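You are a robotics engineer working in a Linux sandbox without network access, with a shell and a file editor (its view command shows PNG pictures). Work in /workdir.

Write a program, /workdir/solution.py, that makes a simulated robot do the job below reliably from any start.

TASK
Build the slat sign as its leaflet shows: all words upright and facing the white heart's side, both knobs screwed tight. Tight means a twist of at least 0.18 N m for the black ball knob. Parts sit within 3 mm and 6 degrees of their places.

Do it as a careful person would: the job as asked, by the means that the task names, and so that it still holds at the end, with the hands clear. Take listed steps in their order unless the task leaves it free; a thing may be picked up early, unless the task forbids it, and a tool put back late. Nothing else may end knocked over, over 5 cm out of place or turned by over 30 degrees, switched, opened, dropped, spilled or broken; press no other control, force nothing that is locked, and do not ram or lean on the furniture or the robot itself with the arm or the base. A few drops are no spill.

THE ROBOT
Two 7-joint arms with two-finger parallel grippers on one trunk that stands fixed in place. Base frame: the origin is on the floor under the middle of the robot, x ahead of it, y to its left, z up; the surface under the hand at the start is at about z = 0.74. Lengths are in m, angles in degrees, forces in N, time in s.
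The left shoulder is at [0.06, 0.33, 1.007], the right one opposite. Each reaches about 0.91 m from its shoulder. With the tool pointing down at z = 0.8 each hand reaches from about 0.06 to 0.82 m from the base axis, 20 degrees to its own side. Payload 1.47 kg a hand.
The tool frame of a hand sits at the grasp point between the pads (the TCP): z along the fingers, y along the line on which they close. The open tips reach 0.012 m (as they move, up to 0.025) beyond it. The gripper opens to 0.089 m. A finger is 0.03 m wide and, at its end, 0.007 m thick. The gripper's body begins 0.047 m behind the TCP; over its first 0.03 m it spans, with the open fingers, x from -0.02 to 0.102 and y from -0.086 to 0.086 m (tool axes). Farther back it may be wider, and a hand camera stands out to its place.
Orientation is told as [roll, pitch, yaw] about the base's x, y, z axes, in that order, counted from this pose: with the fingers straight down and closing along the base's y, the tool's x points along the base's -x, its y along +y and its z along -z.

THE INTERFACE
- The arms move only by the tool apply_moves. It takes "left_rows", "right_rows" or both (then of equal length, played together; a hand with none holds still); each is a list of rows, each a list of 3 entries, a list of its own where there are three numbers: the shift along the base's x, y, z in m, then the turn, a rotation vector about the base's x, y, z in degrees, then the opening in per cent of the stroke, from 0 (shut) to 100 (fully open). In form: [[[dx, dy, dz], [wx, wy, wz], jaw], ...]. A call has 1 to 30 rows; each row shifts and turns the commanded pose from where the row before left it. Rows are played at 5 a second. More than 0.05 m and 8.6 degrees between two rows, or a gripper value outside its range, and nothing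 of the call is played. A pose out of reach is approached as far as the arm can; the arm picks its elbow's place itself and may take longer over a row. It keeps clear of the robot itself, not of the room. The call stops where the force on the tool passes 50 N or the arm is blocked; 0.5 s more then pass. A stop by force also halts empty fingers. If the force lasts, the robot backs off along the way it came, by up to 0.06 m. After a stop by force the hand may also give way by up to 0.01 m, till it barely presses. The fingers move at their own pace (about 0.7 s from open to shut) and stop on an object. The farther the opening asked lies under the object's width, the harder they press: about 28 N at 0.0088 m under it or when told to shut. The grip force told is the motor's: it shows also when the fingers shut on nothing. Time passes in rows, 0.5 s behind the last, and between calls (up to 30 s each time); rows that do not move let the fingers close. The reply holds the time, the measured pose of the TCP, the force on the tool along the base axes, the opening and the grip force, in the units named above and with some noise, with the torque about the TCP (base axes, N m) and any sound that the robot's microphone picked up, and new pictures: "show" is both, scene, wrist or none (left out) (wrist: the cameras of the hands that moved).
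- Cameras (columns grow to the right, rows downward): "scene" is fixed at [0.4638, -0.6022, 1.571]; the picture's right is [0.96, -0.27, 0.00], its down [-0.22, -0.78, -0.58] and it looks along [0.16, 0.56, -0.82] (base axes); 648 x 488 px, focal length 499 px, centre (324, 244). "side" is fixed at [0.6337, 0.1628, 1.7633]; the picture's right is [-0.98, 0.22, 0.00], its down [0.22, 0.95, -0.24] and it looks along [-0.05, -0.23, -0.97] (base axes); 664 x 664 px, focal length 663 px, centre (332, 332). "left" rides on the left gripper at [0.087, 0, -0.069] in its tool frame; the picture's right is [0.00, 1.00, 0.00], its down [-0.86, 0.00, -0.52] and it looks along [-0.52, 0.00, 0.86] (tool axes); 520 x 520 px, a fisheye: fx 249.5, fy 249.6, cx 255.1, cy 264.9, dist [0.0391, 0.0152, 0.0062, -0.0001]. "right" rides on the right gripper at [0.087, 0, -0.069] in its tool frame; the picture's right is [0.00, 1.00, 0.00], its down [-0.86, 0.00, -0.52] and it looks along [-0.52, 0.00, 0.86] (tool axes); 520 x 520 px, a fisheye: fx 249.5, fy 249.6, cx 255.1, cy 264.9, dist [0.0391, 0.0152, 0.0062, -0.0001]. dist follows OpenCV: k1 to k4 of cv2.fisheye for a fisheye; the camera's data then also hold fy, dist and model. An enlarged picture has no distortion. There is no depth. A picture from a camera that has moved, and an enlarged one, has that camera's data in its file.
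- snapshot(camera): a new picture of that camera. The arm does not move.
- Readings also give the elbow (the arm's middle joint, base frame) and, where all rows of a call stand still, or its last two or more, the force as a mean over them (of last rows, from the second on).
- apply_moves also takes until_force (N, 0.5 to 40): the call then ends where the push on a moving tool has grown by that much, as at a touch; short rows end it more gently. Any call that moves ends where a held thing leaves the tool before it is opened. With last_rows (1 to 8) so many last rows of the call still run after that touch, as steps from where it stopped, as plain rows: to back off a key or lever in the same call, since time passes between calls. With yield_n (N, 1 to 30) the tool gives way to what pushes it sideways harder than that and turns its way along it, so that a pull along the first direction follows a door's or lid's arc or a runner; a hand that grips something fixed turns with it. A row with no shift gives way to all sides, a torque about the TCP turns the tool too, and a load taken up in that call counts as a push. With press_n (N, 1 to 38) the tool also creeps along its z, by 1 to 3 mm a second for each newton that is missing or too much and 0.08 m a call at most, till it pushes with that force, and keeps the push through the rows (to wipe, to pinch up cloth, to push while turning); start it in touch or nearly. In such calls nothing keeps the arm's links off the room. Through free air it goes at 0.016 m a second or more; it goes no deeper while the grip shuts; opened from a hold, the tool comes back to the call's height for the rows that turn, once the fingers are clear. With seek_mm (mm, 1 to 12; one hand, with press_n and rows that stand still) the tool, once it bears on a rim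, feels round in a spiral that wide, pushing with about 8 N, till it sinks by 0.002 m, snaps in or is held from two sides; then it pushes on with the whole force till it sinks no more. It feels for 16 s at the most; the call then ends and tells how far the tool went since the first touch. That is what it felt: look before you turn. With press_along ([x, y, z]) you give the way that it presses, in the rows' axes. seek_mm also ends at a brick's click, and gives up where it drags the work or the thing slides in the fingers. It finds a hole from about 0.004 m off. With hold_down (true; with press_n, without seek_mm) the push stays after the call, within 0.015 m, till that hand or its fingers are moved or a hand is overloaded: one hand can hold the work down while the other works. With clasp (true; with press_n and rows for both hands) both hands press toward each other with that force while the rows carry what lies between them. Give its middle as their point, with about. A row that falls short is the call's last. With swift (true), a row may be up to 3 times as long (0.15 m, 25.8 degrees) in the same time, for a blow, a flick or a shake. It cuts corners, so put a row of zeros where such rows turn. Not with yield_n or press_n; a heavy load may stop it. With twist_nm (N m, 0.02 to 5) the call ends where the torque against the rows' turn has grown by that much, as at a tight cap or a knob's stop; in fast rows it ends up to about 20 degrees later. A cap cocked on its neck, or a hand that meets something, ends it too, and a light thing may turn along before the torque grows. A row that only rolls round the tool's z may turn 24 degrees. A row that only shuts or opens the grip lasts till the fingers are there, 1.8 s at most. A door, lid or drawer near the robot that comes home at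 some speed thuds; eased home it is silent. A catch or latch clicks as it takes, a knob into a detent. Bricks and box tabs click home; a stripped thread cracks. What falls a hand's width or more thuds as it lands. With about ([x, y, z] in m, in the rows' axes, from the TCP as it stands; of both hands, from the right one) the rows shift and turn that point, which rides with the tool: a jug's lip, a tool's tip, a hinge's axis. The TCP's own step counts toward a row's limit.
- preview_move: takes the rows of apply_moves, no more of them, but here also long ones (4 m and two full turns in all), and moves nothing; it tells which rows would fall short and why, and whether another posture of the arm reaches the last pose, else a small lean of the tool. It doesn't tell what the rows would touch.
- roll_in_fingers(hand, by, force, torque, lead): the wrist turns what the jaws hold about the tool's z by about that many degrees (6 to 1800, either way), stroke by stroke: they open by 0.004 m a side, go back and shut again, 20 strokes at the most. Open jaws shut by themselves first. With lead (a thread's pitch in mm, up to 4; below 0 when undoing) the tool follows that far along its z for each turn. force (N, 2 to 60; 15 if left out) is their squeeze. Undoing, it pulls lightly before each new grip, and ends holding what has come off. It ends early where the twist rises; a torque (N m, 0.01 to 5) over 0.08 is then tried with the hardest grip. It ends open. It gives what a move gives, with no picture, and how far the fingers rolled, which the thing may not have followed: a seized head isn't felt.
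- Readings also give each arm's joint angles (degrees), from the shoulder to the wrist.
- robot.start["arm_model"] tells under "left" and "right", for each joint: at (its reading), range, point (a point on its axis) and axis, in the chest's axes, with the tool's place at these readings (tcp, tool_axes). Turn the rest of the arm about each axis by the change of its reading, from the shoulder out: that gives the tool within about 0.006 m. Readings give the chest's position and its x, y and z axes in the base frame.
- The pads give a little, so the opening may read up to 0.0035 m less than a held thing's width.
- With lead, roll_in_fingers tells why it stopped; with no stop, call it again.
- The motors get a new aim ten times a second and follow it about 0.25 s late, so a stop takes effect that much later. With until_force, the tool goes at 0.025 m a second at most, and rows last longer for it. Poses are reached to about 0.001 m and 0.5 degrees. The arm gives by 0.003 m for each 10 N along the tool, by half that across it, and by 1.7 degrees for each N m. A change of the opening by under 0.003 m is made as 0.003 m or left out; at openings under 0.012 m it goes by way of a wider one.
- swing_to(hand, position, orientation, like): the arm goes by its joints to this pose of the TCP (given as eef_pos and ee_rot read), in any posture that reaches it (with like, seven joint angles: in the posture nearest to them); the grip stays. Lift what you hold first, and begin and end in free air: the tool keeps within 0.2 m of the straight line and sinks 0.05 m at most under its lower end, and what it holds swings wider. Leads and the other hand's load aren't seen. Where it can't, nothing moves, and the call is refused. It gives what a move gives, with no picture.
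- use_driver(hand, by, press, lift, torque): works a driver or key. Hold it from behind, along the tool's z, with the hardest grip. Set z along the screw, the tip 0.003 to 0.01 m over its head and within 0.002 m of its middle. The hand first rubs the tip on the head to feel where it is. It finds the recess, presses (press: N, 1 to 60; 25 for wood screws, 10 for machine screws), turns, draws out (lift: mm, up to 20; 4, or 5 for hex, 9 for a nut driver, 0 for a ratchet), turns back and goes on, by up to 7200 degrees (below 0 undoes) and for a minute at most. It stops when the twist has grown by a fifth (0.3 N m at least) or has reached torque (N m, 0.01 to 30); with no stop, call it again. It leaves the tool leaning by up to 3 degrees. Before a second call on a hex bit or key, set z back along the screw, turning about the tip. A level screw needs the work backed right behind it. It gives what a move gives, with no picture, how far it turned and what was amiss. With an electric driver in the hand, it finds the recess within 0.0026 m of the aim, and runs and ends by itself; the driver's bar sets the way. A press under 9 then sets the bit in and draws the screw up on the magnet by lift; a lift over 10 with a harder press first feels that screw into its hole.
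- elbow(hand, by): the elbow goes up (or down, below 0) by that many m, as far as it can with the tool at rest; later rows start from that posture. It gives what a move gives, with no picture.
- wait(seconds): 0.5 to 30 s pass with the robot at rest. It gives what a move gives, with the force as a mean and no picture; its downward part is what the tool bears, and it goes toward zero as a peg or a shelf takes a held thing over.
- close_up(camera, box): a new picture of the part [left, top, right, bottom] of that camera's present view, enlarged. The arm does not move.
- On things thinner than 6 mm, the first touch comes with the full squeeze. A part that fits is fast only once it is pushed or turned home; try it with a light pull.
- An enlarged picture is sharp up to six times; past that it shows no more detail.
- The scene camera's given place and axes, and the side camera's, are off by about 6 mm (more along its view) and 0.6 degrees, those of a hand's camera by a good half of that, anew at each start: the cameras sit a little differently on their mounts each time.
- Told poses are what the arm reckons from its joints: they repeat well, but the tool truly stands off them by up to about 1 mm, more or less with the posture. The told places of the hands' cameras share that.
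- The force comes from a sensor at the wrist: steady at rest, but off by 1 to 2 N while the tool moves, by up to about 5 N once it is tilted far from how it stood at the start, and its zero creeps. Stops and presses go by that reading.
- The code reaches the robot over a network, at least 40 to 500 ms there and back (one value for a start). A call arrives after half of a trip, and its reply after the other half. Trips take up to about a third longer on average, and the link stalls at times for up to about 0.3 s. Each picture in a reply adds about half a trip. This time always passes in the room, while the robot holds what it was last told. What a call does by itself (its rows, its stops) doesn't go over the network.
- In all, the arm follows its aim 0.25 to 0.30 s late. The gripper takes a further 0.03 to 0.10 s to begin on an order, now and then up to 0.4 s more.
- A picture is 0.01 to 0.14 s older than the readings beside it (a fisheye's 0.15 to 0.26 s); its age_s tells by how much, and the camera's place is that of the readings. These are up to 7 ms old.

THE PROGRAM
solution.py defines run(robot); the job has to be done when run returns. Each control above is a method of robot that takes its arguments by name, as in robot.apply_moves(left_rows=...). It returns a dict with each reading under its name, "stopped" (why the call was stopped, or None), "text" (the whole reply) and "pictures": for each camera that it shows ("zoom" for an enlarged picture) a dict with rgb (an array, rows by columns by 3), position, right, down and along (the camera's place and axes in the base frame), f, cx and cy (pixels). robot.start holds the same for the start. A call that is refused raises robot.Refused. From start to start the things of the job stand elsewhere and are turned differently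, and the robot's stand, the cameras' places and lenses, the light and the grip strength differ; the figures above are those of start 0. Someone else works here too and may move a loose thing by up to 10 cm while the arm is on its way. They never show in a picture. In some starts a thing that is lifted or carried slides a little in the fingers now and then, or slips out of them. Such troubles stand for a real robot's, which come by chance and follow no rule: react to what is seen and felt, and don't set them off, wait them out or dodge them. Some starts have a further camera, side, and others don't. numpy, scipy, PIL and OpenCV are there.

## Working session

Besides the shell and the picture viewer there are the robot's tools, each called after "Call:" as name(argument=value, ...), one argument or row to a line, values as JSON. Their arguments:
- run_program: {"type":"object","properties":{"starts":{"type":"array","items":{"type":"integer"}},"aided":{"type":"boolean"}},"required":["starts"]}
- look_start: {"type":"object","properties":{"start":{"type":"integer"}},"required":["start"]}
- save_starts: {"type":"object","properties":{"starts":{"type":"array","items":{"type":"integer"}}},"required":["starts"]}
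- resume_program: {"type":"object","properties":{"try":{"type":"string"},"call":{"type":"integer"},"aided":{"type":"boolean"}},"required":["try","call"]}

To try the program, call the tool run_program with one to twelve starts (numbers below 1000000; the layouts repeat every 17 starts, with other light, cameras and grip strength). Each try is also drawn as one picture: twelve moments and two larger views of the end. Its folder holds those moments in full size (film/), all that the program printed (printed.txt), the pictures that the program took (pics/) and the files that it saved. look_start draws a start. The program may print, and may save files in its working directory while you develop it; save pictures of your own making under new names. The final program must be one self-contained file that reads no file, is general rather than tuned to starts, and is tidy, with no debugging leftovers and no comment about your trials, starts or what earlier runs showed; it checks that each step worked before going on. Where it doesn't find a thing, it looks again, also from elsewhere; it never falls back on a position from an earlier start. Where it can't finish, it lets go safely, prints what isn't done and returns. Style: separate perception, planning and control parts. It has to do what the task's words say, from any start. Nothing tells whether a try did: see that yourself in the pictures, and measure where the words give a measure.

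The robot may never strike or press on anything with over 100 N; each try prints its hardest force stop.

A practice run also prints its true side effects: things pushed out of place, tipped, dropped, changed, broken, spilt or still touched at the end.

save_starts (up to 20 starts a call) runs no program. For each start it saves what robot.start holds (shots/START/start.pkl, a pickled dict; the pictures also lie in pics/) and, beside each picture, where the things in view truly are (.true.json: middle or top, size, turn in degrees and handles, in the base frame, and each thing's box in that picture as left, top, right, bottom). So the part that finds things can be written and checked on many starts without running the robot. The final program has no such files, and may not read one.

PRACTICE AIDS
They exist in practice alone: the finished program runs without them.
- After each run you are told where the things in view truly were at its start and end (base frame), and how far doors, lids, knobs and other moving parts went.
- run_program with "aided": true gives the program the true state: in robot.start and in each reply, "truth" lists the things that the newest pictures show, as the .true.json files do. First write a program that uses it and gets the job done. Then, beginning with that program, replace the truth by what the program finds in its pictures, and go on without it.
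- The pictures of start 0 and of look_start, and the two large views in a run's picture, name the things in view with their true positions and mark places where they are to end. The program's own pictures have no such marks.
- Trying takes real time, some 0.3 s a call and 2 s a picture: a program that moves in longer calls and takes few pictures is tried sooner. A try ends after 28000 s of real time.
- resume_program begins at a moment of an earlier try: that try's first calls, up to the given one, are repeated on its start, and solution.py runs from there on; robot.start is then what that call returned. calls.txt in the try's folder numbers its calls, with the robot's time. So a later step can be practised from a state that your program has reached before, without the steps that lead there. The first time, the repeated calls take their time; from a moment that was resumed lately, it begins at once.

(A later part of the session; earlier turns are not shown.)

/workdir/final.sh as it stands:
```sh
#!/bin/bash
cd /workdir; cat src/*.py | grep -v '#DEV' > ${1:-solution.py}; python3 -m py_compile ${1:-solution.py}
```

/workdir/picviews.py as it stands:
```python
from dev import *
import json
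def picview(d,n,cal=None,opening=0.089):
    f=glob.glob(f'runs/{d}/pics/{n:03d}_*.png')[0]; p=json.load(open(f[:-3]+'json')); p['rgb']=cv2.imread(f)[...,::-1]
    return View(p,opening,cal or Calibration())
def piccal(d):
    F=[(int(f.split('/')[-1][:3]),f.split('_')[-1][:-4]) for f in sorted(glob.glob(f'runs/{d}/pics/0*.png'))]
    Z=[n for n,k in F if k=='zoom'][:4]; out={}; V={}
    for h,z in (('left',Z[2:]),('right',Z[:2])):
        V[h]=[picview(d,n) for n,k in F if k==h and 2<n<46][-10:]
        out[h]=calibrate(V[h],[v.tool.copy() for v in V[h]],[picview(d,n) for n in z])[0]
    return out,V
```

```bash
cd /workdir && cat > t42.py <<'E'
import re,glob,collections,sys
R=collections.defaultdict(list)
for d in sum([glob.glob('runs/'+a) for a in sys.argv[1:]],[]):
    try: L=open(d+'/out.txt').read().split('\n')
    except: continue
    last=0; tag=d[6:8]+':'+d[14:]
    for l in L:
        m=re.search(r'(\w+) #(\d+) (.*?) \[.* o(\S+) d(\S+) f(\S+)',l)
        if m:
            o,dd,f=map(float,m.groups()[3:]); n=int(m[2]); k=m[1]
            q=o*min(f/.8,1)
            if k=='held': q=dd+(.12 if n-last<=4 else 0)+.05; last=n
            if f>0.05: R[k].append((round(q,2),m[3],tag,n))
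        if l.startswith('   shows'): R['shows'].append((sum(eval(l[8:])),tag))
        if l.startswith('post var'): a=list(map(float,re.findall(r'-?[\d.]+',l))); R['postvar'].append((a[0]-a[1],tag))
        if l.startswith('word'): a=sorted(map(float,re.findall(r'[\d.]+',l))); R['word' if a[3]>.3 else 'noword'].append((a[3] if a[3]>.3 else -a[3],tag)); R['word2'].append((-a[2],a[3],tag))
for k in R: print(k,len(R[k]),sorted(R[k])[:6])
E
python3 t42.py '02[13]_*' '03[16]_*'
```

```text
found 673 [(0.45, 'second post', '21:102', 116), (0.5, 'second post', '21:102', 38), (0.57, 'second post', '21:115', 38), (0.63, 'first post', '23:126', 98), (0.75, 'black slat', '31:1052', 38), (0.76, 'white slat', '23:134', 38)]
exam 544 [(0.07, 'green slat', '21:105', 269), (0.66, 'second post', '31:1098', 91), (0.67, 'first post', '36:1041', 51), (0.68, 'first post', '23:123', 52), (0.68, 'first post', '23:126', 53), (0.69, 'first post', '36:1010', 102)]
postvar 107 [(32.0, '23:123'), (33.0, '21:106'), (59.0, '36:1010'), (72.0, '31:1098'), (72.0, '36:1041'), (79.0, '21:109')]
refit 2938 [(0.33, 'foot', '23:134', 486), (0.53, 'rail', '31:1084', 813), (0.57, 'second post', '23:126', 178), (0.6, 'second post', '31:1014', 391), (0.61, 'first post', '36:1019', 460), (0.63, 'second post', '21:115', 471)]
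shows 410 [(69.0, '23:122'), (74.0, '36:1023'), (84.0, '36:1074'), (95.0, '21:106'), (98.0, '21:105'), (113.0, '31:1014')]
held 882 [(0.63, 'green slat', '36:1074', 259), (0.63, 'second post', '21:106', 130), (0.64, 'brown slat', '36:1106', 154), (0.65, 'second post', '36:1118', 132), (0.66, 'black slat', '36:1023', 338), (0.66, 'first knob', '36:1041', 376)]
seat 444 [(0.65, 'black slat', '31:1005', 288), (0.65, 'rail', '31:1084', 810), (0.67, 'rail', '31:1084', 698), (0.68, 'rail', '31:1084', 737), (0.69, 'black slat', '36:1010', 458), (0.7, 'black slat', '31:1098', 305)]
word 386 [(0.58, '23:135'), (0.61, '36:1019'), (0.73, '23:126'), (0.74, '23:126'), (0.74, '36:1010'), (0.76, '23:132')]
word2 392 [(-0.37, 0.92, '31:1083'), (-0.36, 0.81, '36:1010'), (-0.35, 0.82, '21:109'), (-0.35, 0.91, '36:1043'), (-0.35, 0.92, '21:104'), (-0.35, 0.92, '21:106')]
noword 6 [(-0.07, '36:1010'), (-0.05, '23:132'), (-0.04, '21:115'), (-0.04, '31:1084'), (-0.03, '36:1084'), (-0.03, '36:1118')]
```

```bash
cd /workdir && ./final.sh && cp solution.py final_v7.py && cp -r src src_v7 && awk 'length>120' solution.py; md5sum solution.py
```

```text
f7adb5a3682949de738e11f746d11cdb  solution.py
```

Call:
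run_program(
  starts=[147,152,153,154,155,156,157,159,160,161,164,166],
)

```text
start 147: the program ran to its end; ended at 1504 s after 591 calls; force stops 0; side effects: none; picture: runs/038_start147/film.png
truly, at the start (base frame, m): sign foot middle [0.37, 0.092, 0.771], turned -156.0 degrees; grooved post middle [0.517, -0.211, 0.826], turned -16.0 degrees; grooved post middle [0.449, -0.304, 0.826], turned -136.0 degrees; brown slat middle [0.255, 0.311, 0.765], turned -116.0 degrees; green slat middle [0.578, 0.162, 0.765], turned -92.0 degrees; white slat middle [0.341, 0.343, 0.765], turned 97.0 degrees; black slat middle [0.482, 0.36, 0.765], turned 67.0 degrees; top rail middle [0.29, -0.156, 0.756], turned -90.0 degrees; black ball knob middle [0.359, -0.182, 0.764], turned -81.0 degrees; black ball knob middle [0.438, -0.244, 0.764], turned 69.0 degrees; blue project board middle [0.41, 0.031, 0.749], turned -92.0 degrees
truly, at the end (base frame, m): sign foot middle [0.368, 0.091, 0.771], turned -157.0 degrees; grooved post middle [0.281, 0.054, 0.848], turned 20.0 degrees; grooved post middle [0.455, 0.129, 0.848], turned -159.0 degrees; brown slat middle [0.368, 0.091, 0.787], turned -156.0 degrees; green slat middle [0.368, 0.091, 0.819], turned -156.0 degrees; white slat middle [0.369, 0.091, 0.851], turned -156.0 degrees; black slat middle [0.369, 0.091, 0.883], turned -156.0 degrees; top rail middle [0.369, 0.091, 0.907], turned 24.0 degrees; black ball knob middle [0.281, 0.054, 0.929], turned -77.0 degrees; black ball knob middle [0.455, 0.129, 0.929], turned 156.0 degrees; tea towel middle [0.558, 0.593, 0.757], its own corners [[0.684, 0.595, 0.742], [0.588, 0.603, 0.741], [0.435, 0.525, 0.741], [0.507, 0.635, 0.755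]], 19% lying open
Setback: the second post isn't in the fingers as it should be.
Setback: the left hand didn't get there: stopped in row 9 (left hand): the held thing left the tool; the commanded pose is now the measured one.
The sign is built and both knobs are tight.

start 152: the program ran to its end; ended at 1519 s after 623 calls; force stops 0; side effects: none; picture: runs/038_start152/film.png
truly, at the start (base frame, m): sign foot middle [0.387, -0.107, 0.771], turned 88.0 degrees; grooved post middle [0.534, -0.323, 0.826], turned 2.0 degrees; grooved post middle [0.467, -0.277, 0.826], turned 179.0 degrees; brown slat middle [0.577, 0.06, 0.765], turned 88.0 degrees; green slat middle [0.263, 0.131, 0.765], turned 86.0 degrees; white slat middle [0.302, 0.118, 0.765], turned -89.0 degrees; black slat middle [0.422, 0.121, 0.765], turned -89.0 degrees; top rail middle [0.303, -0.317, 0.756], turned -87.0 degrees; black ball knob middle [0.445, -0.447, 0.764], turned -112.0 degrees; black ball knob middle [0.367, -0.326, 0.764], turned -124.0 degrees; slat sign leaflet middle [0.745, -0.133, 0.873], turned -86.0 degrees; blue project board middle [0.413, -0.125, 0.749], turned -89.0 degrees
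truly, at the end (base frame, m): sign foot middle [0.386, -0.106, 0.771], turned 88.0 degrees; grooved post middle [0.382, -0.201, 0.848], turned 85.0 degrees; grooved post middle [0.39, -0.012, 0.848], turned -95.0 degrees; brown slat middle [0.386, -0.106, 0.787], turned 88.0 degrees; green slat middle [0.386, -0.106, 0.819], turned 88.0 degrees; white slat middle [0.386, -0.107, 0.851], turned 88.0 degrees; black slat middle [0.386, -0.107, 0.883], turned 88.0 degrees; top rail middle [0.386, -0.107, 0.907], turned 88.0 degrees; black ball knob middle [0.382, -0.201, 0.929], turned -139.0 degrees; black ball knob middle [0.39, -0.012, 0.929], turned -152.0 degrees; tea towel middle [0.558, 0.443, 0.757], its own corners [[0.684, 0.445, 0.742], [0.588, 0.453, 0.741], [0.435, 0.375, 0.741], [0.507, 0.485, 0.755]], 19% lying open
Setback: the right hand didn't get there: stopped in row 11 (right hand): the held thing left the tool; the commanded pose is now the measured one.
Setback: the left hand didn't get there: stopped (left hand): the held thing left the tool; the commanded pose is now the measured one.
Setback: the first knob isn't where it was.
The sign is built and both knobs are tight.

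start 153: the program ran to its end; ended at 1311 s after 459 calls; force stops 0; side effects: none; picture: runs/038_start153/film.png
truly, at the start (base frame, m): sign foot middle [0.592, -0.068, 0.771], turned 116.0 degrees; grooved post middle [0.632, -0.393, 0.826], turned 75.0 degrees; grooved post middle [0.637, -0.231, 0.826], turned 180.0 degrees; brown slat middle [0.491, 0.257, 0.765], turned 85.0 degrees; green slat middle [0.575, 0.178, 0.765], turned -89.0 degrees; white slat middle [0.405, 0.007, 0.765], turned -144.0 degrees; black slat middle [0.647, 0.179, 0.765], turned 76.0 degrees; top rail middle [0.39, -0.259, 0.756], turned -87.0 degrees; black ball knob middle [0.457, -0.268, 0.764], turned -111.0 degrees; black ball knob middle [0.525, -0.341, 0.764], turned -110.0 degrees; blue project board middle [0.503, -0.068, 0.749], turned -89.0 degrees; slat sign leaflet middle [0.836, -0.124, 0.873], turned -76.0 degrees
truly, at the end (base frame, m): sign foot middle [0.591, -0.068, 0.771], turned 115.0 degrees; grooved post middle [0.631, -0.154, 0.848], turned 112.0 degrees; grooved post middle [0.55, 0.018, 0.848], turned -68.0 degrees; brown slat middle [0.591, -0.067, 0.787], turned 115.0 degrees; green slat middle [0.591, -0.068, 0.819], turned 115.0 degrees; white slat middle [0.591, -0.068, 0.851], turned 116.0 degrees; black slat middle [0.59, -0.068, 0.883], turned 116.0 degrees; top rail middle [0.591, -0.069, 0.907], turned -65.0 degrees; black ball knob middle [0.631, -0.154, 0.929], turned -106.0 degrees; black ball knob middle [0.55, 0.018, 0.929], turned -108.0 degrees
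The sign is built and both knobs are tight.

start 154: the program ran to its end; ended at 1225 s after 480 calls; force stops 0; side effects: none; picture: runs/038_start154/film.png
truly, at the start (base frame, m): sign foot middle [0.435, -0.07, 0.771], turned -90.0 degrees; grooved post middle [0.519, -0.341, 0.826], turned -89.0 degrees; grooved post middle [0.469, -0.368, 0.826], turned -118.0 degrees; brown slat middle [0.264, 0.215, 0.765], turned -107.0 degrees; green slat middle [0.584, 0.094, 0.765], turned -100.0 degrees; white slat middle [0.331, 0.114, 0.765], turned 92.0 degrees; black slat middle [0.43, 0.175, 0.765], turned -90.0 degrees; top rail middle [0.3, -0.26, 0.756], turned -88.0 degrees; black ball knob middle [0.404, -0.232, 0.764], turned -151.0 degrees; black ball knob middle [0.467, -0.313, 0.764], turned 170.0 degrees; blue project board middle [0.415, -0.07, 0.749], turned -90.0 degrees; slat sign leaflet middle [0.75, -0.099, 0.873], turned -80.0 degrees
truly, at the end (base frame, m): sign foot middle [0.434, -0.071, 0.771], turned -91.0 degrees; grooved post middle [0.435, 0.024, 0.848], turned -94.0 degrees; grooved post middle [0.434, -0.166, 0.848], turned 86.0 degrees; brown slat middle [0.434, -0.071, 0.787], turned -90.0 degrees; green slat middle [0.434, -0.071, 0.819], turned -90.0 degrees; white slat middle [0.434, -0.071, 0.851], turned -90.0 degrees; black slat middle [0.434, -0.071, 0.883], turned -90.0 degrees; top rail middle [0.435, -0.07, 0.907], turned -91.0 degrees; black ball knob middle [0.435, 0.024, 0.929], turned -117.0 degrees; black ball knob middle [0.434, -0.166, 0.929], turned -32.0 degrees; tea towel middle [0.558, 0.493, 0.757], its own corners [[0.684, 0.495, 0.742], [0.588, 0.503, 0.741], [0.435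, 0.425, 0.741], [0.507, 0.535, 0.755]], 19% lying open
The sign is built and both knobs are tight.

start 155: the program ran to its end; ended at 1240 s after 461 calls; force stops 0; side effects: none; picture: runs/038_start155/film.png
truly, at the start (base frame, m): sign foot middle [0.486, -0.129, 0.771], turned -55.0 degrees; grooved post middle [0.373, -0.293, 0.826], turned -130.0 degrees; grooved post middle [0.498, -0.304, 0.826], turned 67.0 degrees; brown slat middle [0.364, 0.118, 0.765], turned -89.0 degrees; green slat middle [0.452, 0.184, 0.765], turned 120.0 degrees; white slat middle [0.268, 0.189, 0.765], turned -101.0 degrees; black slat middle [0.553, 0.125, 0.765], turned -100.0 degrees; top rail middle [0.302, -0.318, 0.756], turned -87.0 degrees; black ball knob middle [0.567, -0.323, 0.764], turned -84.0 degrees; black ball knob middle [0.489, -0.385, 0.764], turned -22.0 degrees; blue project board middle [0.414, -0.126, 0.749], turned -89.0 degrees; slat sign leaflet middle [0.739, -0.002, 0.873], turned -92.0 degrees
truly, at the end (base frame, m): sign foot middle [0.486, -0.129, 0.771], turned -55.0 degrees; grooved post middle [0.432, -0.051, 0.848], turned -58.0 degrees; grooved post middle [0.54, -0.207, 0.848], turned 122.0 degrees; brown slat middle [0.486, -0.129, 0.787], turned -55.0 degrees; green slat middle [0.486, -0.129, 0.819], turned -55.0 degrees; white slat middle [0.486, -0.129, 0.851], turned -55.0 degrees; black slat middle [0.486, -0.129, 0.883], turned -55.0 degrees; top rail middle [0.487, -0.129, 0.907], turned 125.0 degrees; black ball knob middle [0.432, -0.051, 0.929], turned 104.0 degrees; black ball knob middle [0.54, -0.207, 0.929], turned 174.0 degrees; tea towel middle [0.558, 0.493, 0.757], its own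 corners [[0.684, 0.495, 0.742], [0.588, 0.503, 0.741], [0.435, 0.425, 0.741], [0.507, 0.535, 0.755]], 19% lying open
The sign is built and both knobs are tight.

start 156: the program ran to its end; ended at 1617 s after 659 calls; force stops 0; side effects: none; picture: runs/038_start156/film.png
truly, at the start (base frame, m): sign foot middle [0.627, -0.061, 0.771], turned -99.0 degrees; grooved post middle [0.667, -0.261, 0.826], turned -175.0 degrees; grooved post middle [0.678, -0.214, 0.826], turned 178.0 degrees; brown slat middle [0.495, 0.359, 0.765], turned -83.0 degrees; green slat middle [0.317, 0.107, 0.747], turned 107.0 degrees; white slat middle [0.41, 0.275, 0.765], turned -90.0 degrees; black slat middle [0.629, 0.329, 0.765], turned 110.0 degrees; top rail middle [0.4, -0.16, 0.756], turned -88.0 degrees; black ball knob middle [0.508, -0.329, 0.755], turned 162.0 degrees; black ball knob middle [0.569, -0.302, 0.764], turned 96.0 degrees; blue project board middle [0.515, 0.03, 0.749], turned -90.0 degrees
truly, at the end (base frame, m): sign foot middle [0.606, -0.041, 0.771], turned -99.0 degrees; grooved post middle [0.621, 0.053, 0.848], turned -102.0 degrees; grooved post middle [0.591, -0.135, 0.848], turned 78.0 degrees; brown slat middle [0.606, -0.041, 0.787], turned -98.0 degrees; green slat middle [0.606, -0.041, 0.819], turned -98.0 degrees; white slat middle [0.606, -0.041, 0.851], turned -98.0 degrees; black slat middle [0.606, -0.041, 0.883], turned -98.0 degrees; top rail middle [0.606, -0.042, 0.907], turned 81.0 degrees; black ball knob middle [0.621, 0.053, 0.929], turned 134.0 degrees; black ball knob middle [0.591, -0.135, 0.929], turned 157.0 degrees
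Setback: the left hand didn't get there: stopped in row 10 (left hand): the held thing left the tool; the commanded pose is now the measured one.
Setback: the right hand didn't get there: stopped in row 7 (right hand): the held thing left the tool; the commanded pose is now the measured one.
The sign is built and both knobs are tight.

start 157: the program ran to its end; ended at 1539 s after 514 calls; force stops 0; side effects: none; picture: runs/038_start157/film.png
truly, at the start (base frame, m): sign foot middle [0.505, -0.093, 0.771], turned 9.0 degrees; grooved post middle [0.638, -0.331, 0.826], turned -116.0 degrees; grooved post middle [0.525, -0.548, 0.753], turned 177.0 degrees; brown slat middle [0.471, 0.142, 0.765], turned -91.0 degrees; green slat middle [0.655, -0.028, 0.765], turned 87.0 degrees; white slat middle [0.392, 0.207, 0.765], turned -116.0 degrees; black slat middle [0.533, 0.094, 0.765], turned -99.0 degrees; top rail middle [0.395, -0.292, 0.756], turned -89.0 degrees; black ball knob middle [0.535, -0.407, 0.764], turned -97.0 degrees; black ball knob middle [0.331, -0.067, 0.76], turned -152.0 degrees; blue project board middle [0.513, -0.104, 0.749], turned -91.0 degrees
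truly, at the end (base frame, m): sign foot middle [0.505, -0.093, 0.771], turned 9.0 degrees; grooved post middle [0.411, -0.108, 0.848], turned 6.0 degrees; grooved post middle [0.598, -0.079, 0.848], turned -174.0 degrees; brown slat middle [0.505, -0.093, 0.787], turned 9.0 degrees; green slat middle [0.505, -0.093, 0.819], turned 9.0 degrees; white slat middle [0.504, -0.093, 0.851], turned 9.0 degrees; black slat middle [0.504, -0.093, 0.883], turned 9.0 degrees; top rail middle [0.504, -0.094, 0.907], turned -171.0 degrees; black ball knob middle [0.411, -0.108, 0.929], turned 158.0 degrees; black ball knob middle [0.598, -0.079, 0.929], turned 11.0 degrees
Setback: the second post isn't where it was.
The sign is built and both knobs are tight.

start 159: the program ran to its end; ended at 1365 s after 498 calls; force stops 0; side effects: none; picture: runs/038_start159/film.png
truly, at the start (base frame, m): sign foot middle [0.483, -0.01, 0.771], turned -89.0 degrees; grooved post middle [0.584, -0.376, 0.817], turned 114.0 degrees; grooved post middle [0.695, -0.266, 0.798], turned -88.0 degrees; brown slat middle [0.601, 0.111, 0.765], turned -73.0 degrees; green slat middle [0.562, 0.266, 0.765], turned -168.0 degrees; white slat middle [0.343, 0.267, 0.765], turned -24.0 degrees; black slat middle [0.417, 0.154, 0.765], turned -174.0 degrees; top rail middle [0.349, -0.201, 0.756], turned -87.0 degrees; black ball knob middle [0.411, 0.074, 0.764], turned 172.0 degrees; black ball knob middle [0.575, -0.221, 0.764], turned -80.0 degrees; blue project board middle [0.463, -0.01, 0.749], turned -89.0 degrees; tea towel middle [0.608, 0.543, 0.757], its own corners [[0.734, 0.545, 0.742], [0.638, 0.553, 0.741], [0.485, 0.475, 0.741], [0.557, 0.585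, 0.755]], 19% lying open; slat sign leaflet middle [0.788, -0.1, 0.873], turned -87.0 degrees
truly, at the end (base frame, m): sign foot middle [0.482, -0.01, 0.771], turned -90.0 degrees; grooved post middle [0.483, -0.105, 0.848], turned 88.0 degrees; grooved post middle [0.482, 0.085, 0.848], turned -93.0 degrees; brown slat middle [0.482, -0.01, 0.787], turned -89.0 degrees; green slat middle [0.482, -0.01, 0.819], turned -89.0 degrees; white slat middle [0.482, -0.01, 0.851], turned -89.0 degrees; black slat middle [0.482, -0.01, 0.883], turned -89.0 degrees; top rail middle [0.481, -0.011, 0.907], turned -90.0 degrees; black ball knob middle [0.482, 0.085, 0.929], turned 124.0 degrees; black ball knob middle [0.483, -0.105, 0.929], turned 78.0 degrees; tea towel middle [0.608, 0.543, 0.757], its own corners [[0.734, 0.545, 0.742], [0.638, 0.553, 0.741], [0.485, 0.475, 0.741], [0.557, 0.585, 0.755]], 19% lying open
The sign is built and both knobs are tight.

start 160: the program ran to its end; ended at 1746 s after 709 calls; force stops 0; side effects: none; picture: runs/038_start160/film.png
truly, at the start (base frame, m): sign foot middle [0.537, 0.035, 0.771], turned -90.0 degrees; grooved post middle [0.405, -0.397, 0.756], turned -104.0 degrees; grooved post middle [0.613, -0.3, 0.826], turned -14.0 degrees; brown slat middle [0.527, 0.315, 0.765], turned -142.0 degrees; green slat middle [0.678, 0.33, 0.765], turned 100.0 degrees; white slat middle [0.358, 0.343, 0.765], turned 81.0 degrees; black slat middle [0.647, 0.119, 0.765], turned 83.0 degrees; top rail middle [0.403, -0.155, 0.756], turned -88.0 degrees; black ball knob middle [0.37, 0.133, 0.764], turned -34.0 degrees; black ball knob middle [0.522, -0.321, 0.755], turned -130.0 degrees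; blue project board middle [0.517, 0.035, 0.749], turned -90.0 degrees
truly, at the end (base frame, m): sign foot middle [0.536, 0.035, 0.771], turned -89.0 degrees; grooved post middle [0.537, -0.06, 0.848], turned 88.0 degrees; grooved post middle [0.535, 0.13, 0.848], turned -93.0 degrees; brown slat middle [0.536, 0.035, 0.787], turned -89.0 degrees; green slat middle [0.536, 0.035, 0.819], turned -89.0 degrees; white slat middle [0.536, 0.035, 0.851], turned -89.0 degrees; black slat middle [0.536, 0.035, 0.883], turned -89.0 degrees; top rail middle [0.536, 0.035, 0.907], turned -89.0 degrees; black ball knob middle [0.537, -0.06, 0.929], turned -54.0 degrees; black ball knob middle [0.535, 0.13, 0.929], turned 88.0 degrees
Setback: the left hand didn't get there: stopped in row 7 (left hand): the held thing left the tool; the commanded pose is now the measured one.
Setback: the left hand didn't get there: stopped (left hand): the held thing left the tool; the commanded pose is now the measured one.
The sign is built and both knobs are tight.

start 161: the program ran to its end; ended at 1613 s after 520 calls; force stops 0; side effects: none; picture: runs/038_start161/film.png
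truly, at the start (base frame, m): sign foot middle [0.383, -0.108, 0.771], turned 95.0 degrees; grooved post middle [0.559, -0.295, 0.826], turned -43.0 degrees; grooved post middle [0.463, -0.315, 0.826], turned -19.0 degrees; brown slat middle [0.294, 0.194, 0.765], turned -137.0 degrees; green slat middle [0.553, 0.017, 0.765], turned 68.0 degrees; white slat middle [0.258, 0.028, 0.765], turned -73.0 degrees; black slat middle [0.43, 0.175, 0.765], turned -90.0 degrees; top rail middle [0.3, -0.26, 0.756], turned -88.0 degrees; black ball knob middle [0.526, -0.44, 0.754], turned -139.0 degrees; black ball knob middle [0.465, -0.436, 0.755], turned 10.0 degrees; blue project board middle [0.415, -0.07, 0.749], turned -90.0 degrees; slat sign leaflet middle [0.732, -0.142, 0.873], turned -92.0 degrees
truly, at the end (base frame, m): sign foot middle [0.38, -0.111, 0.771], turned 92.0 degrees; grooved post middle [0.377, -0.016, 0.848], turned -91.0 degrees; grooved post middle [0.383, -0.206, 0.848], turned 89.0 degrees; brown slat middle [0.38, -0.111, 0.787], turned 92.0 degrees; green slat middle [0.38, -0.111, 0.819], turned 93.0 degrees; white slat middle [0.38, -0.111, 0.851], turned 92.0 degrees; black slat middle [0.381, -0.111, 0.883], turned 92.0 degrees; top rail middle [0.381, -0.111, 0.907], turned -88.0 degrees; black ball knob middle [0.377, -0.016, 0.929], turned -18.0 degrees; black ball knob middle [0.383, -0.206, 0.929], turned -10.0 degrees; tea towel middle [0.558, 0.493, 0.757], its own corners [[0.684, 0.495, 0.742], [0.588, 0.503, 0.741], [0.435, 0.425, 0.741], [0.507, 0.535, 0.755]], 19% lying open
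The sign is built and both knobs are tight.

start 164: the program ran to its end; ended at 1241 s after 464 calls; force stops 0; side effects: none; picture: runs/038_start164/film.png
truly, at the start (base frame, m): sign foot middle [0.37, 0.092, 0.771], turned -156.0 degrees; grooved post middle [0.517, -0.212, 0.826], turned -16.0 degrees; grooved post middle [0.449, -0.304, 0.826], turned -136.0 degrees; brown slat middle [0.255, 0.311, 0.765], turned -116.0 degrees; green slat middle [0.578, 0.162, 0.765], turned -92.0 degrees; white slat middle [0.341, 0.343, 0.765], turned 96.0 degrees; black slat middle [0.482, 0.36, 0.765], turned 67.0 degrees; top rail middle [0.29, -0.156, 0.756], turned -90.0 degrees; black ball knob middle [0.359, -0.182, 0.764], turned -81.0 degrees; black ball knob middle [0.438, -0.244, 0.764], turned 68.0 degrees; slat sign leaflet middle [0.741, 0.114, 0.873], turned -94.0 degrees; blue project board middle [0.41, 0.031, 0.749], turned -92.0 degrees; tea towel middle [0.558, 0.593, 0.757], its own corners [[0.684, 0.595, 0.742], [0.589, 0.603, 0.741], [0.435, 0.525, 0.741], [0.507, 0.634, 0.755]], 19% lying open
truly, at the end (base frame, m): sign foot middle [0.368, 0.092, 0.771], turned -157.0 degrees; grooved post middle [0.281, 0.054, 0.848], turned 20.0 degrees; grooved post middle [0.456, 0.129, 0.848], turned -160.0 degrees; brown slat middle [0.369, 0.092, 0.787], turned -156.0 degrees; green slat middle [0.369, 0.092, 0.819], turned -156.0 degrees; white slat middle [0.369, 0.092, 0.851], turned -156.0 degrees; black slat middle [0.369, 0.092, 0.883], turned -156.0 degrees; top rail middle [0.369, 0.092, 0.907], turned 23.0 degrees; black ball knob middle [0.456, 0.129, 0.929], turned 8.0 degrees; black ball knob middle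 [0.281, 0.054, 0.929], turned -20.0 degrees; tea towel middle [0.558, 0.593, 0.757], its own corners [[0.684, 0.595, 0.742], [0.589, 0.603, 0.741], [0.435, 0.525, 0.741], [0.507, 0.634, 0.755]], 19% lying open
The sign is built and both knobs are tight.

start 166: the program ran to its end; ended at 1091 s after 569 calls; force stops 0; side effects: slats slat black is still touched; picture: runs/038_start166/film.png
truly, at the start (base frame, m): sign foot middle [0.628, -0.072, 0.771], turned -16.0 degrees; grooved post middle [0.598, 0.062, 0.826], turned -54.0 degrees; grooved post middle [0.543, -0.344, 0.826], turned 159.0 degrees; brown slat middle [0.55, 0.123, 0.765], turned 95.0 degrees; green slat middle [0.716, 0.139, 0.765], turned 106.0 degrees; white slat middle [0.488, 0.301, 0.765], turned -85.0 degrees; black slat middle [0.369, 0.269, 0.748], turned -70.0 degrees; top rail middle [0.45, -0.21, 0.756], turned -88.0 degrees; black ball knob middle [0.63, -0.207, 0.764], turned 73.0 degrees; black ball knob middle [0.628, -0.28, 0.764], turned 177.0 degrees; blue project board middle [0.565, -0.02, 0.749], turned -90.0 degrees
truly, at the end (base frame, m): sign foot middle [0.568, -0.052, 0.771], turned -16.0 degrees; grooved post middle [0.66, -0.078, 0.848], turned 164.0 degrees; grooved post middle [0.477, -0.025, 0.848], turned -16.0 degrees; brown slat middle [0.569, -0.052, 0.787], turned -16.0 degrees; green slat middle [0.569, -0.052, 0.819], turned -16.0 degrees; white slat middle [0.569, -0.052, 0.851], turned -16.0 degrees; black slat middle [0.519, 0.08, 1.031], turned 106.0 degrees; top rail middle [0.45, -0.21, 0.756], turned -88.0 degrees; black ball knob middle [0.63, -0.207, 0.764], turned 73.0 degrees; black ball knob middle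 [0.628, -0.28, 0.764], turned 177.0 degrees; blue project board middle [0.565, -0.02, 0.749], turned -90.0 degrees; slat sign leaflet middle [0.865, -0.02, 0.873], turned -90.0 degrees
Setback: the left hand didn't get there: stopped in row 12 (left hand): the held thing left the tool; the commanded pose is now the measured one.
Setback: the left hand didn't get there: out of reach.
Setback: the left hand can't reach [ 0.66 -0.08  1.11].
Setback: the left hand didn't get there: stopped in row 7 (left hand): the held thing left the tool; the commanded pose is now the measured one.
Setback: the left hand didn't get there: stopped in row 9 (left hand): the held thing left the tool; the commanded pose is now the measured one.
Setback: the right hand didn't get there: out of reach.
Setback: the right hand didn't get there: out of reach.
Setback: the right hand didn't get there: out of reach.
Setback: the right hand didn't get there: out of reach.
Setback: the right hand didn't get there: out of reach.
Setback: the right hand didn't get there: out of reach.
Setback: the right hand didn't get there: out of reach.
Setback: the right hand didn't get there: out of reach.
Setback: the right hand didn't get there: out of reach.
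Setback: the right hand didn't get there: out of reach.
Setback: the right hand didn't get there: out of reach.
The sign isn't finished. Not in place: black slat, rail, first knob, second knob.
```

```bash
cd /workdir && md5sum solution.py final_v7.py && wc -l src/*.py && ls runs | tail -15 && cat runs/038_start166/printed.txt | cut -c1-200 && ls runs/038_start166 && wc -l runs/038_start166/calls.txt
```

```text
f7adb5a3682949de738e11f746d11cdb  solution.py
f7adb5a3682949de738e11f746d11cdb  final_v7.py
   101 src/a_geometry.py
   212 src/b_shapes.py
   219 src/c_camera.py
   136 src/d_fit.py
   190 src/e_find.py
   164 src/e_orient.py
   122 src/f_scene.py
    66 src/g_arm.py
   117 src/h_grasp.py
   268 src/i_plan.py
   133 src/j_rig.py
   181 src/k_skills.py
   244 src/l_job.py
  2153 total
037_start149
037_start150
037_start151
038_start147
038_start152
038_start153
038_start154
038_start155
038_start156
038_start157
038_start159
038_start160
038_start161
038_start164
038_start166
Setback: the left hand didn't get there: stopped in row 12 (left hand): the held thing left the tool; the commanded pose is now the measured one.
Setback: the left hand didn't get there: out of reach.
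Setback: the left hand can't reach [ 0.66 -0.08  1.11].
Setback: the left hand didn't get there: stopped in row 7 (left hand): the held thing left the tool; the commanded pose is now the measured one.
Setback: the left hand didn't get there: stopped in row 9 (left hand): the held thing left the tool; the commanded pose is now the measured one.
Setback: the right hand didn't get there: out of reach.
Setback: the right hand didn't get there: out of reach.
Setback: the right hand didn't get there: out of reach.
Setback: the right hand didn't get there: out of reach.
Setback: the right hand didn't get there: out of reach.
Setback: the right hand didn't get there: out of reach.
Setback: the right hand didn't get there: out of reach.
Setback: the right hand didn't get there: out of reach.
Setback: the right hand didn't get there: out of reach.
Setback: the right hand didn't get there: out of reach.
Setback: the right hand didn't get there: out of reach.
The sign isn't finished. Not in place: black slat, rail, first knob, second knob.
calls.txt
film
film.png
pics
printed.txt
solution.py
557 runs/038_start166/calls.txt
```

```bash
cd /workdir && cat src/j_rig.py src/k_skills.py
```

```text
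# ======================================================================================
# Control: plain moves and pictures
# ======================================================================================

MOST_ROWS = 30  # in one call
SETTLE = 4  # still rows after which the arm is at rest


class Rig:
    """The robot with its latest readings."""

    def __init__(self, robot):
        self.robot = robot
        self.readings = dict(robot.start)
        chest = pose(self.readings["chest position"], np.transpose(self.readings["chest axes"]))
        self.arms = {hand: Arm(self.readings["arm_model"][hand], chest) for hand in HANDS}
        self.calibration = {hand: Calibration() for hand in HANDS}
        self.aim = {hand: self.tool(hand) for hand in HANDS}
        self.opening = {hand: STROKE for hand in HANDS}
        self.lens = {hand: self.snapshot(hand) for hand in HANDS}

    def tool(self, hand):
        turn = Rotation.from_euler("xyz", self.readings[hand + "_ee_rot"], degrees=True)
        return pose(self.readings[hand + "_eef_pos"], turn.as_matrix() @ TOOL_DOWN)

    def width(self, hand):
        return self.readings[hand + "_grip_width"]

    def joints(self, hand):
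        return np.array(self.readings[hand + "_joint angles"])

    def call(self, name, **arguments):
        try:
            reply = getattr(self.robot, name)(**arguments)
        except self.robot.Refused as refusal:
            raise Setback(f"{name} was refused: {refusal}") from refusal
        self.readings.update(reply)
        trace_call(self, name, arguments, reply)  #DEV
        return reply

    def rows(self, hand, goal, step, turn_step=8.0):
        """Rows that take the hand's aim straight to a goal."""
        shift, turn = goal[:3, 3] - self.aim[hand][:3, 3], rotvec(goal @ inverse(self.aim[hand]))
        count = int(max(np.linalg.norm(shift) / step, np.linalg.norm(turn) / turn_step) + 0.999)
        self.aim[hand] = goal
        return [[(shift / count).tolist(), (turn / count).tolist()] for _ in range(count)]

    def play(self, rows, rest, **options):
        """Plays each hand's rows, then holds still for some. Gives why it was stopped, or None."""
        count = max(max(map(len, rows.values())) + rest, 1)
        full = {hand + "_rows": [row + [100 * self.opening[hand] / STROKE]
                                 for row in own + [[[0, 0, 0], [0, 0, 0]]] * (count - len(own))]
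                for hand, own in rows.items()}
        for first in range(0, count, MOST_ROWS):
            batch = {key: own[first:first + MOST_ROWS] for key, own in full.items()}
            stopped = self.call("apply_moves", **batch, **options)["stopped"]
            if stopped:
                self.aim.update({hand: self.tool(hand) for hand in rows})
                return stopped
        return None

    def move(self, hand, *goals, step=0.04, rest=0):
        """Moves through free air."""
        stopped = self.play({hand: [row for goal in goals for row in self.rows(hand, goal, step)]}, rest)
        if stopped or pose_gap(self.aim[hand], self.tool(hand))[0] > 0.015:
            self.aim[hand] = self.tool(hand)
            raise Setback(f"the {hand} hand didn't get there: {stopped or 'out of reach'}")

    def feel(self, hand, goal, force, step=0.005, rest=1):
        """Moves toward a pose until the hand meets that force. Gives how far it stopped short."""
        stopped = self.play({hand: self.rows(hand, goal, step)}, rest, until_force=force)
        if not stopped and pose_gap(goal, self.tool(hand))[0] > 0.003:  # the arm is still on its way
            self.play({hand: []}, 2)
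        return pose_gap(goal, self.tool(hand))[0]

    def settle(self, hand, goal, point):
        """Eases the hand to a pose, and makes up for what a point that rides with it is still off."""
        if self.feel(hand, goal, force=6, step=0.004, rest=SETTLE) > 0.004:
            raise Setback(f"the {hand} hand met something on its way")
        miss = (point - apply(self.tool(hand) @ inverse(goal), point)) * (1, 1, 0)
        print("      home", mm(miss))  #DEV
        if np.linalg.norm(miss) > 0.0006:
            self.move(hand, shifted(self.aim[hand], miss), rest=2)

    def set_opening(self, hand, opening):
        self.opening[hand] = opening
        self.play({hand: []}, 2)

    def swing(self, hand, goal):
        """Goes to a pose by the joints or, where the arm finds no such way, in a straight line."""
        posture = self.arms[hand].posture(goal)
        if posture is None:
            raise Setback(f"the {hand} hand can't reach {goal[:3, 3].round(2)}")
        angles = Rotation.from_matrix(goal[:3, :3] @ TOOL_DOWN).as_euler("xyz", degrees=True)
        try:
            stopped = self.call("swing_to", hand=hand, position=goal[:3, 3].tolist(), orientation=angles.tolist(),
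                                like=posture.tolist())["stopped"]
        except Setback:
            print("swing refused")  #DEV
            self.move(hand, goal)
            return
        self.aim[hand] = self.tool(hand) if stopped else goal
        if stopped:
            raise Setback(f"the {hand} hand didn't get there: {stopped}")

    def roll(self, hand, angle, squeeze, torque):
        """Screws down what is between the fingers. Gives whether the twist rose to that torque."""
        stopped = self.call("roll_in_fingers", hand=hand, by=angle, force=squeeze, torque=torque, lead=1.0)["stopped"]
        self.aim[hand], self.opening[hand] = self.tool(hand), self.width(hand)
        return "torque" in (stopped or "")

    def view_of(self, hand, picture):
        arm_points = np.concatenate([arm.links(self.joints(name)) for name, arm in self.arms.items()])
        view = View(picture, self.width(hand), self.calibration[hand], arm_points)
        trace_view(self, hand, view, picture)  #DEV
        return view

    def snapshot(self, hand):
        return self.view_of(hand, self.call("snapshot", camera=hand)["pictures"][hand])

    def close_up(self, hand, points, margin=0.015):
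        """An enlarged view of the points."""
        lens, calibration = self.lens[hand], self.calibration[hand]
        local = apply(inverse(self.tool(hand) @ calibration.mount @ calibration.offset), points)
        pixels = lens.pixels_of(local)
        spare = margin * lens.focal[0] / np.linalg.norm(local, axis=1, keepdims=True)
        low, high = (pixels - spare).min(axis=0), (pixels + spare).max(axis=0)
        half = int(np.clip((high - low).max() / 2, 40, 200))
        x, y = np.clip((low + high) / 2, half, np.array(lens.rgb.shape[1::-1]) - half).astype(int).tolist()
        reply = self.call("close_up", camera=hand, box=[x - half, y - half, x + half, y + half])
        return self.view_of(hand, reply["pictures"]["zoom"])


# ======================================================================================
# Control: looking, picking and setting down
# ======================================================================================

# Where the left hand looks from in a survey: x, y and yaw. The right one mirrors them.
STATIONS = [(0.42, 0.38, 25), (0.42, 0.38, 110), (0.42, 0.38, 195), (0.42, 0.38, 280), (0.6, 0.36, 180),
            (0.58, 0.1, 180), (0.4, 0.1, 265), (0.4, 0.1, 180), (0.4, 0.1, 95), (0.4, 0.1, 10)]


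class Hands:
    """Moves over the table, one hand at a time, and keeps the scene up to date."""

    def __init__(self, robot):
        self.rig, self.scene = Rig(robot), Scene()
        self.planner = Planner(self.scene, self.rig.arms)
        self.load = None
        self.scans = 0

    def rise(self, hand):
        load = self.load if self.load and self.load.hand == hand else None
        way = self.planner.way_up(hand, self.rig.aim[hand], load)
        if pose_gap(way[0], way[-1])[0] > 0.01:
            self.rig.move(hand, *way, step=0.03 if load else 0.045)

    def park(self, hand):
        if pose_gap(self.rig.tool(hand), PARK[hand])[0] > 0.01:
            self.rise(hand)
            self.rig.swing(hand, PARK[hand])

    def go(self, hand, tool):
        """Travels over everything to a pose, and comes to rest there."""
        self.park(OTHER[hand])
        self.rise(hand)
        way = self.planner.way_up(hand, tool, self.load)
        self.rig.swing(hand, way[-1])
        self.rig.move(hand, *way[::-1], step=0.03, rest=SETTLE)
        self.check_grip()

    def scan(self):
        """Looks over the whole table with both hands, each time from slightly other places. Gives the views."""
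        rig = self.rig
        ahead, twist = ((0, 0), (0.04, 15), (-0.04, -15))[self.scans % 3]
        self.scans += 1
        views, tools, finger_views = ({hand: [] for hand in HANDS} for _ in range(3))
        for number, stations in enumerate(zip(STATIONS, STATIONS[::-1])):
            goals = {hand: pose((x + ahead, SIDE[hand] * y, CRUISE + 0.055), pointing_down(SIDE[hand] * (yaw + twist)))
                     for hand, (x, y, yaw) in zip(HANDS, stations)}
            for hand in HANDS if number == 0 else ():
                self.rise(hand)
                rig.swing(hand, goals[hand])
                rig.opening[hand] = STROKE
            rig.play({hand: rig.rows(hand, goals[hand], 0.045) for hand in HANDS}, SETTLE)
            for hand, station in zip(HANDS, stations):
                views[hand].append(rig.snapshot(hand))
                tools[hand].append(rig.tool(hand))
                if station is STATIONS[-1] and self.scene.board is None:
                    fingers = apply(rig.tool(hand), [EY * -0.047, EY * 0.047])
                    finger_views[hand] = [rig.close_up(hand, [finger], 0.028) for finger in fingers]
        both = views["left"] + views["right"]
        if self.scene.board is None:
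            heights = {}
            for hand in HANDS:
                rig.calibration[hand], heights[hand] = calibrate(views[hand], tools[hand], finger_views[hand])
            self.scene.find_furniture(both, np.mean(list(heights.values())))
        return both

    def survey(self):
        """Finds all parts anew, and looks again while one is missing."""
        for _ in range(3):
            self.scene.find_parts(self.scan())
            if all(part.pose is not None for part in self.scene.parts):
                return

    def nearest_hand(self, target):
        return min(HANDS, key=lambda hand: np.linalg.norm(target - self.rig.arms[hand].shoulder)
                   + 0.3 * np.linalg.norm(target - self.rig.tool(hand)[:3, 3]))

    def look_at(self, hand, points, bearings):
        """Close views of the points from each bearing."""
        target, views = (points.min(axis=0) + points.max(axis=0)) / 2, []
        for bearing in bearings:
            tool = self.planner.viewpoint(hand, target, bearing, heading(-self.rig.tool(hand)[:3, 0]))
            if tool is not None:
                self.rig.opening[hand] = STROKE
                self.go(hand, tool)
                views.append(self.rig.close_up(hand, points))
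        if not views:
            raise Setback(f"the {hand} hand can't look at {target.round(2)}")
        return views

    def inspect(self, part):
        """Measures how a loose part lies. Gives whether it shows which way round it is."""
        if part.pose is None:
            raise Setback(f"the {part.name} isn't in sight")
        bearing = heading(part.pose[:3, :3] @ (0.4 if self.scans % 2 else -0.4, 1, 0.6))
        turns = (0, 120, 240) if part.shape is KNOB else (0, 180)
        views = self.look_at(self.nearest_hand(part.middle), apply(part.pose, part.shape.corners),
                             [bearing + turn for turn in turns])
        fit, sure = examine(part, views, self.scene.solids(part))
        trace_fit("exam", part, fit)  #DEV
        if fit.quality < FOUND:
            raise Setback(f"the {part.name} isn't where it was")
        part.pose = fit.pose
        if part.shape is KNOB:
            part.pose = pose(part.middle, axes_zx(fit.pose[:3, 2], 0.001 * EX - EZ))
        return sure

    def check_grip(self):
        if self.load and abs(self.rig.width(self.load.hand) - self.load.width) > 0.0045:
            raise Setback(f"the {self.load.part.name} isn't in the fingers as it should be")

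    def take_hold(self, part, hand, grasp):
        rig = self.rig
        self.planner.tried[part, hand, grasp] += 1
        self.rise(hand)
        rig.opening[hand] = opening_for(grasp.width)
        self.go(hand, over(part.pose @ grasp.tool))
        view = rig.close_up(hand, apply(part.pose, part.shape.corners))
        fit = self.scene.refit(part, [view], (0, 1) if part.shape is KNOB else SLIDE, 0.005)
        if max(fit.quality, fit.detail) < FOUND:
            raise Setback(f"the {part.name} isn't where it was")
        part.pose, tool = fit.pose, fit.pose @ grasp.tool
        rig.move(hand, over(tool, HOVER - 0.01))
        if rig.feel(hand, tool, force=6) > 0.004:
            raise Setback(f"the fingers met something on their way to the {part.name}")
        rig.set_opening(hand, 0.0)
        print("      grip", rig.readings[hand + "_grip_force"])  #DEV
        if abs(rig.width(hand) - grasp.width) > 0.0045:
            rig.set_opening(hand, opening_for(max(grasp.width, rig.width(hand))))
            raise Setback(f"the fingers didn't get hold of the {part.name}")
        slid = apply(inverse(rig.tool(hand)), tool[:3, 3]) * (1, 0, 1)
        self.load = Load(hand, part, shifted(inverse(grasp.tool), slid), grasp.width)

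    def pick(self, transfer):
        self.take_hold(transfer.part, transfer.hand, transfer.grasp)
        self.rig.move(transfer.hand, shifted(self.rig.aim[transfer.hand], EZ * 0.02), step=0.007)
        self.check_grip()

    def measure_load(self, margin=0.0):
        """Measures how the load sits in the fingers; with a margin, only a plain change counts."""
        load, part = self.load, self.load.part
        view = self.rig.close_up(load.hand, apply(self.rig.tool(load.hand) @ load.pose, part.shape.corners))
        fit = fit_load(load, view, margin)
        if fit is None:
            trace_fit("held", replace(part, pose=view.tool @ load.pose), Fit(view.tool @ load.pose))  #DEV
            raise Setback(f"the {part.name} isn't in the fingers as it should be")
        trace_fit("held", replace(part, pose=view.tool @ load.pose), fit); print("      in hand", pp(inverse(load.pose) @ inverse(view.tool) @ fit.pose))  #DEV
        load.pose = inverse(view.tool) @ fit.pose

    def let_go(self):
        load, rig = self.load, self.rig
        load.part.pose, load.part.seat, self.load = rig.tool(load.hand) @ load.pose, load.seat, None
        rig.set_opening(load.hand, opening_for(load.width))
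        rig.move(load.hand, over(rig.aim[load.hand]), step=0.012)
        self.rise(load.hand)

    def set_down(self, place, measure=True):
        load, rig = self.load, self.rig
        load.seat = None
        self.go(load.hand, shifted(place, EZ * 0.04) @ inverse(load.pose))
        if measure:
            self.measure_load()
            rig.settle(load.hand, shifted(place, EZ * 0.006) @ inverse(load.pose), place[:3, 3])
        rig.feel(load.hand, shifted(place, -EZ * 0.008) @ inverse(load.pose), force=3 if measure else 7, step=0.001)
        self.let_go()

    def free_hands(self):
        """Puts away what is held, and lifts both hands clear."""
        load = self.load
        if load:
            self.rig.play({load.hand: []}, SETTLE)
            width = self.rig.width(load.hand)
            if width < 0.003 or self.rig.opening[load.hand]:
                self.let_go()
            else:
                load.width = width
                self.set_down(self.planner.place_for(load), measure=False)
        for hand in HANDS:
            self.rise(hand)
```

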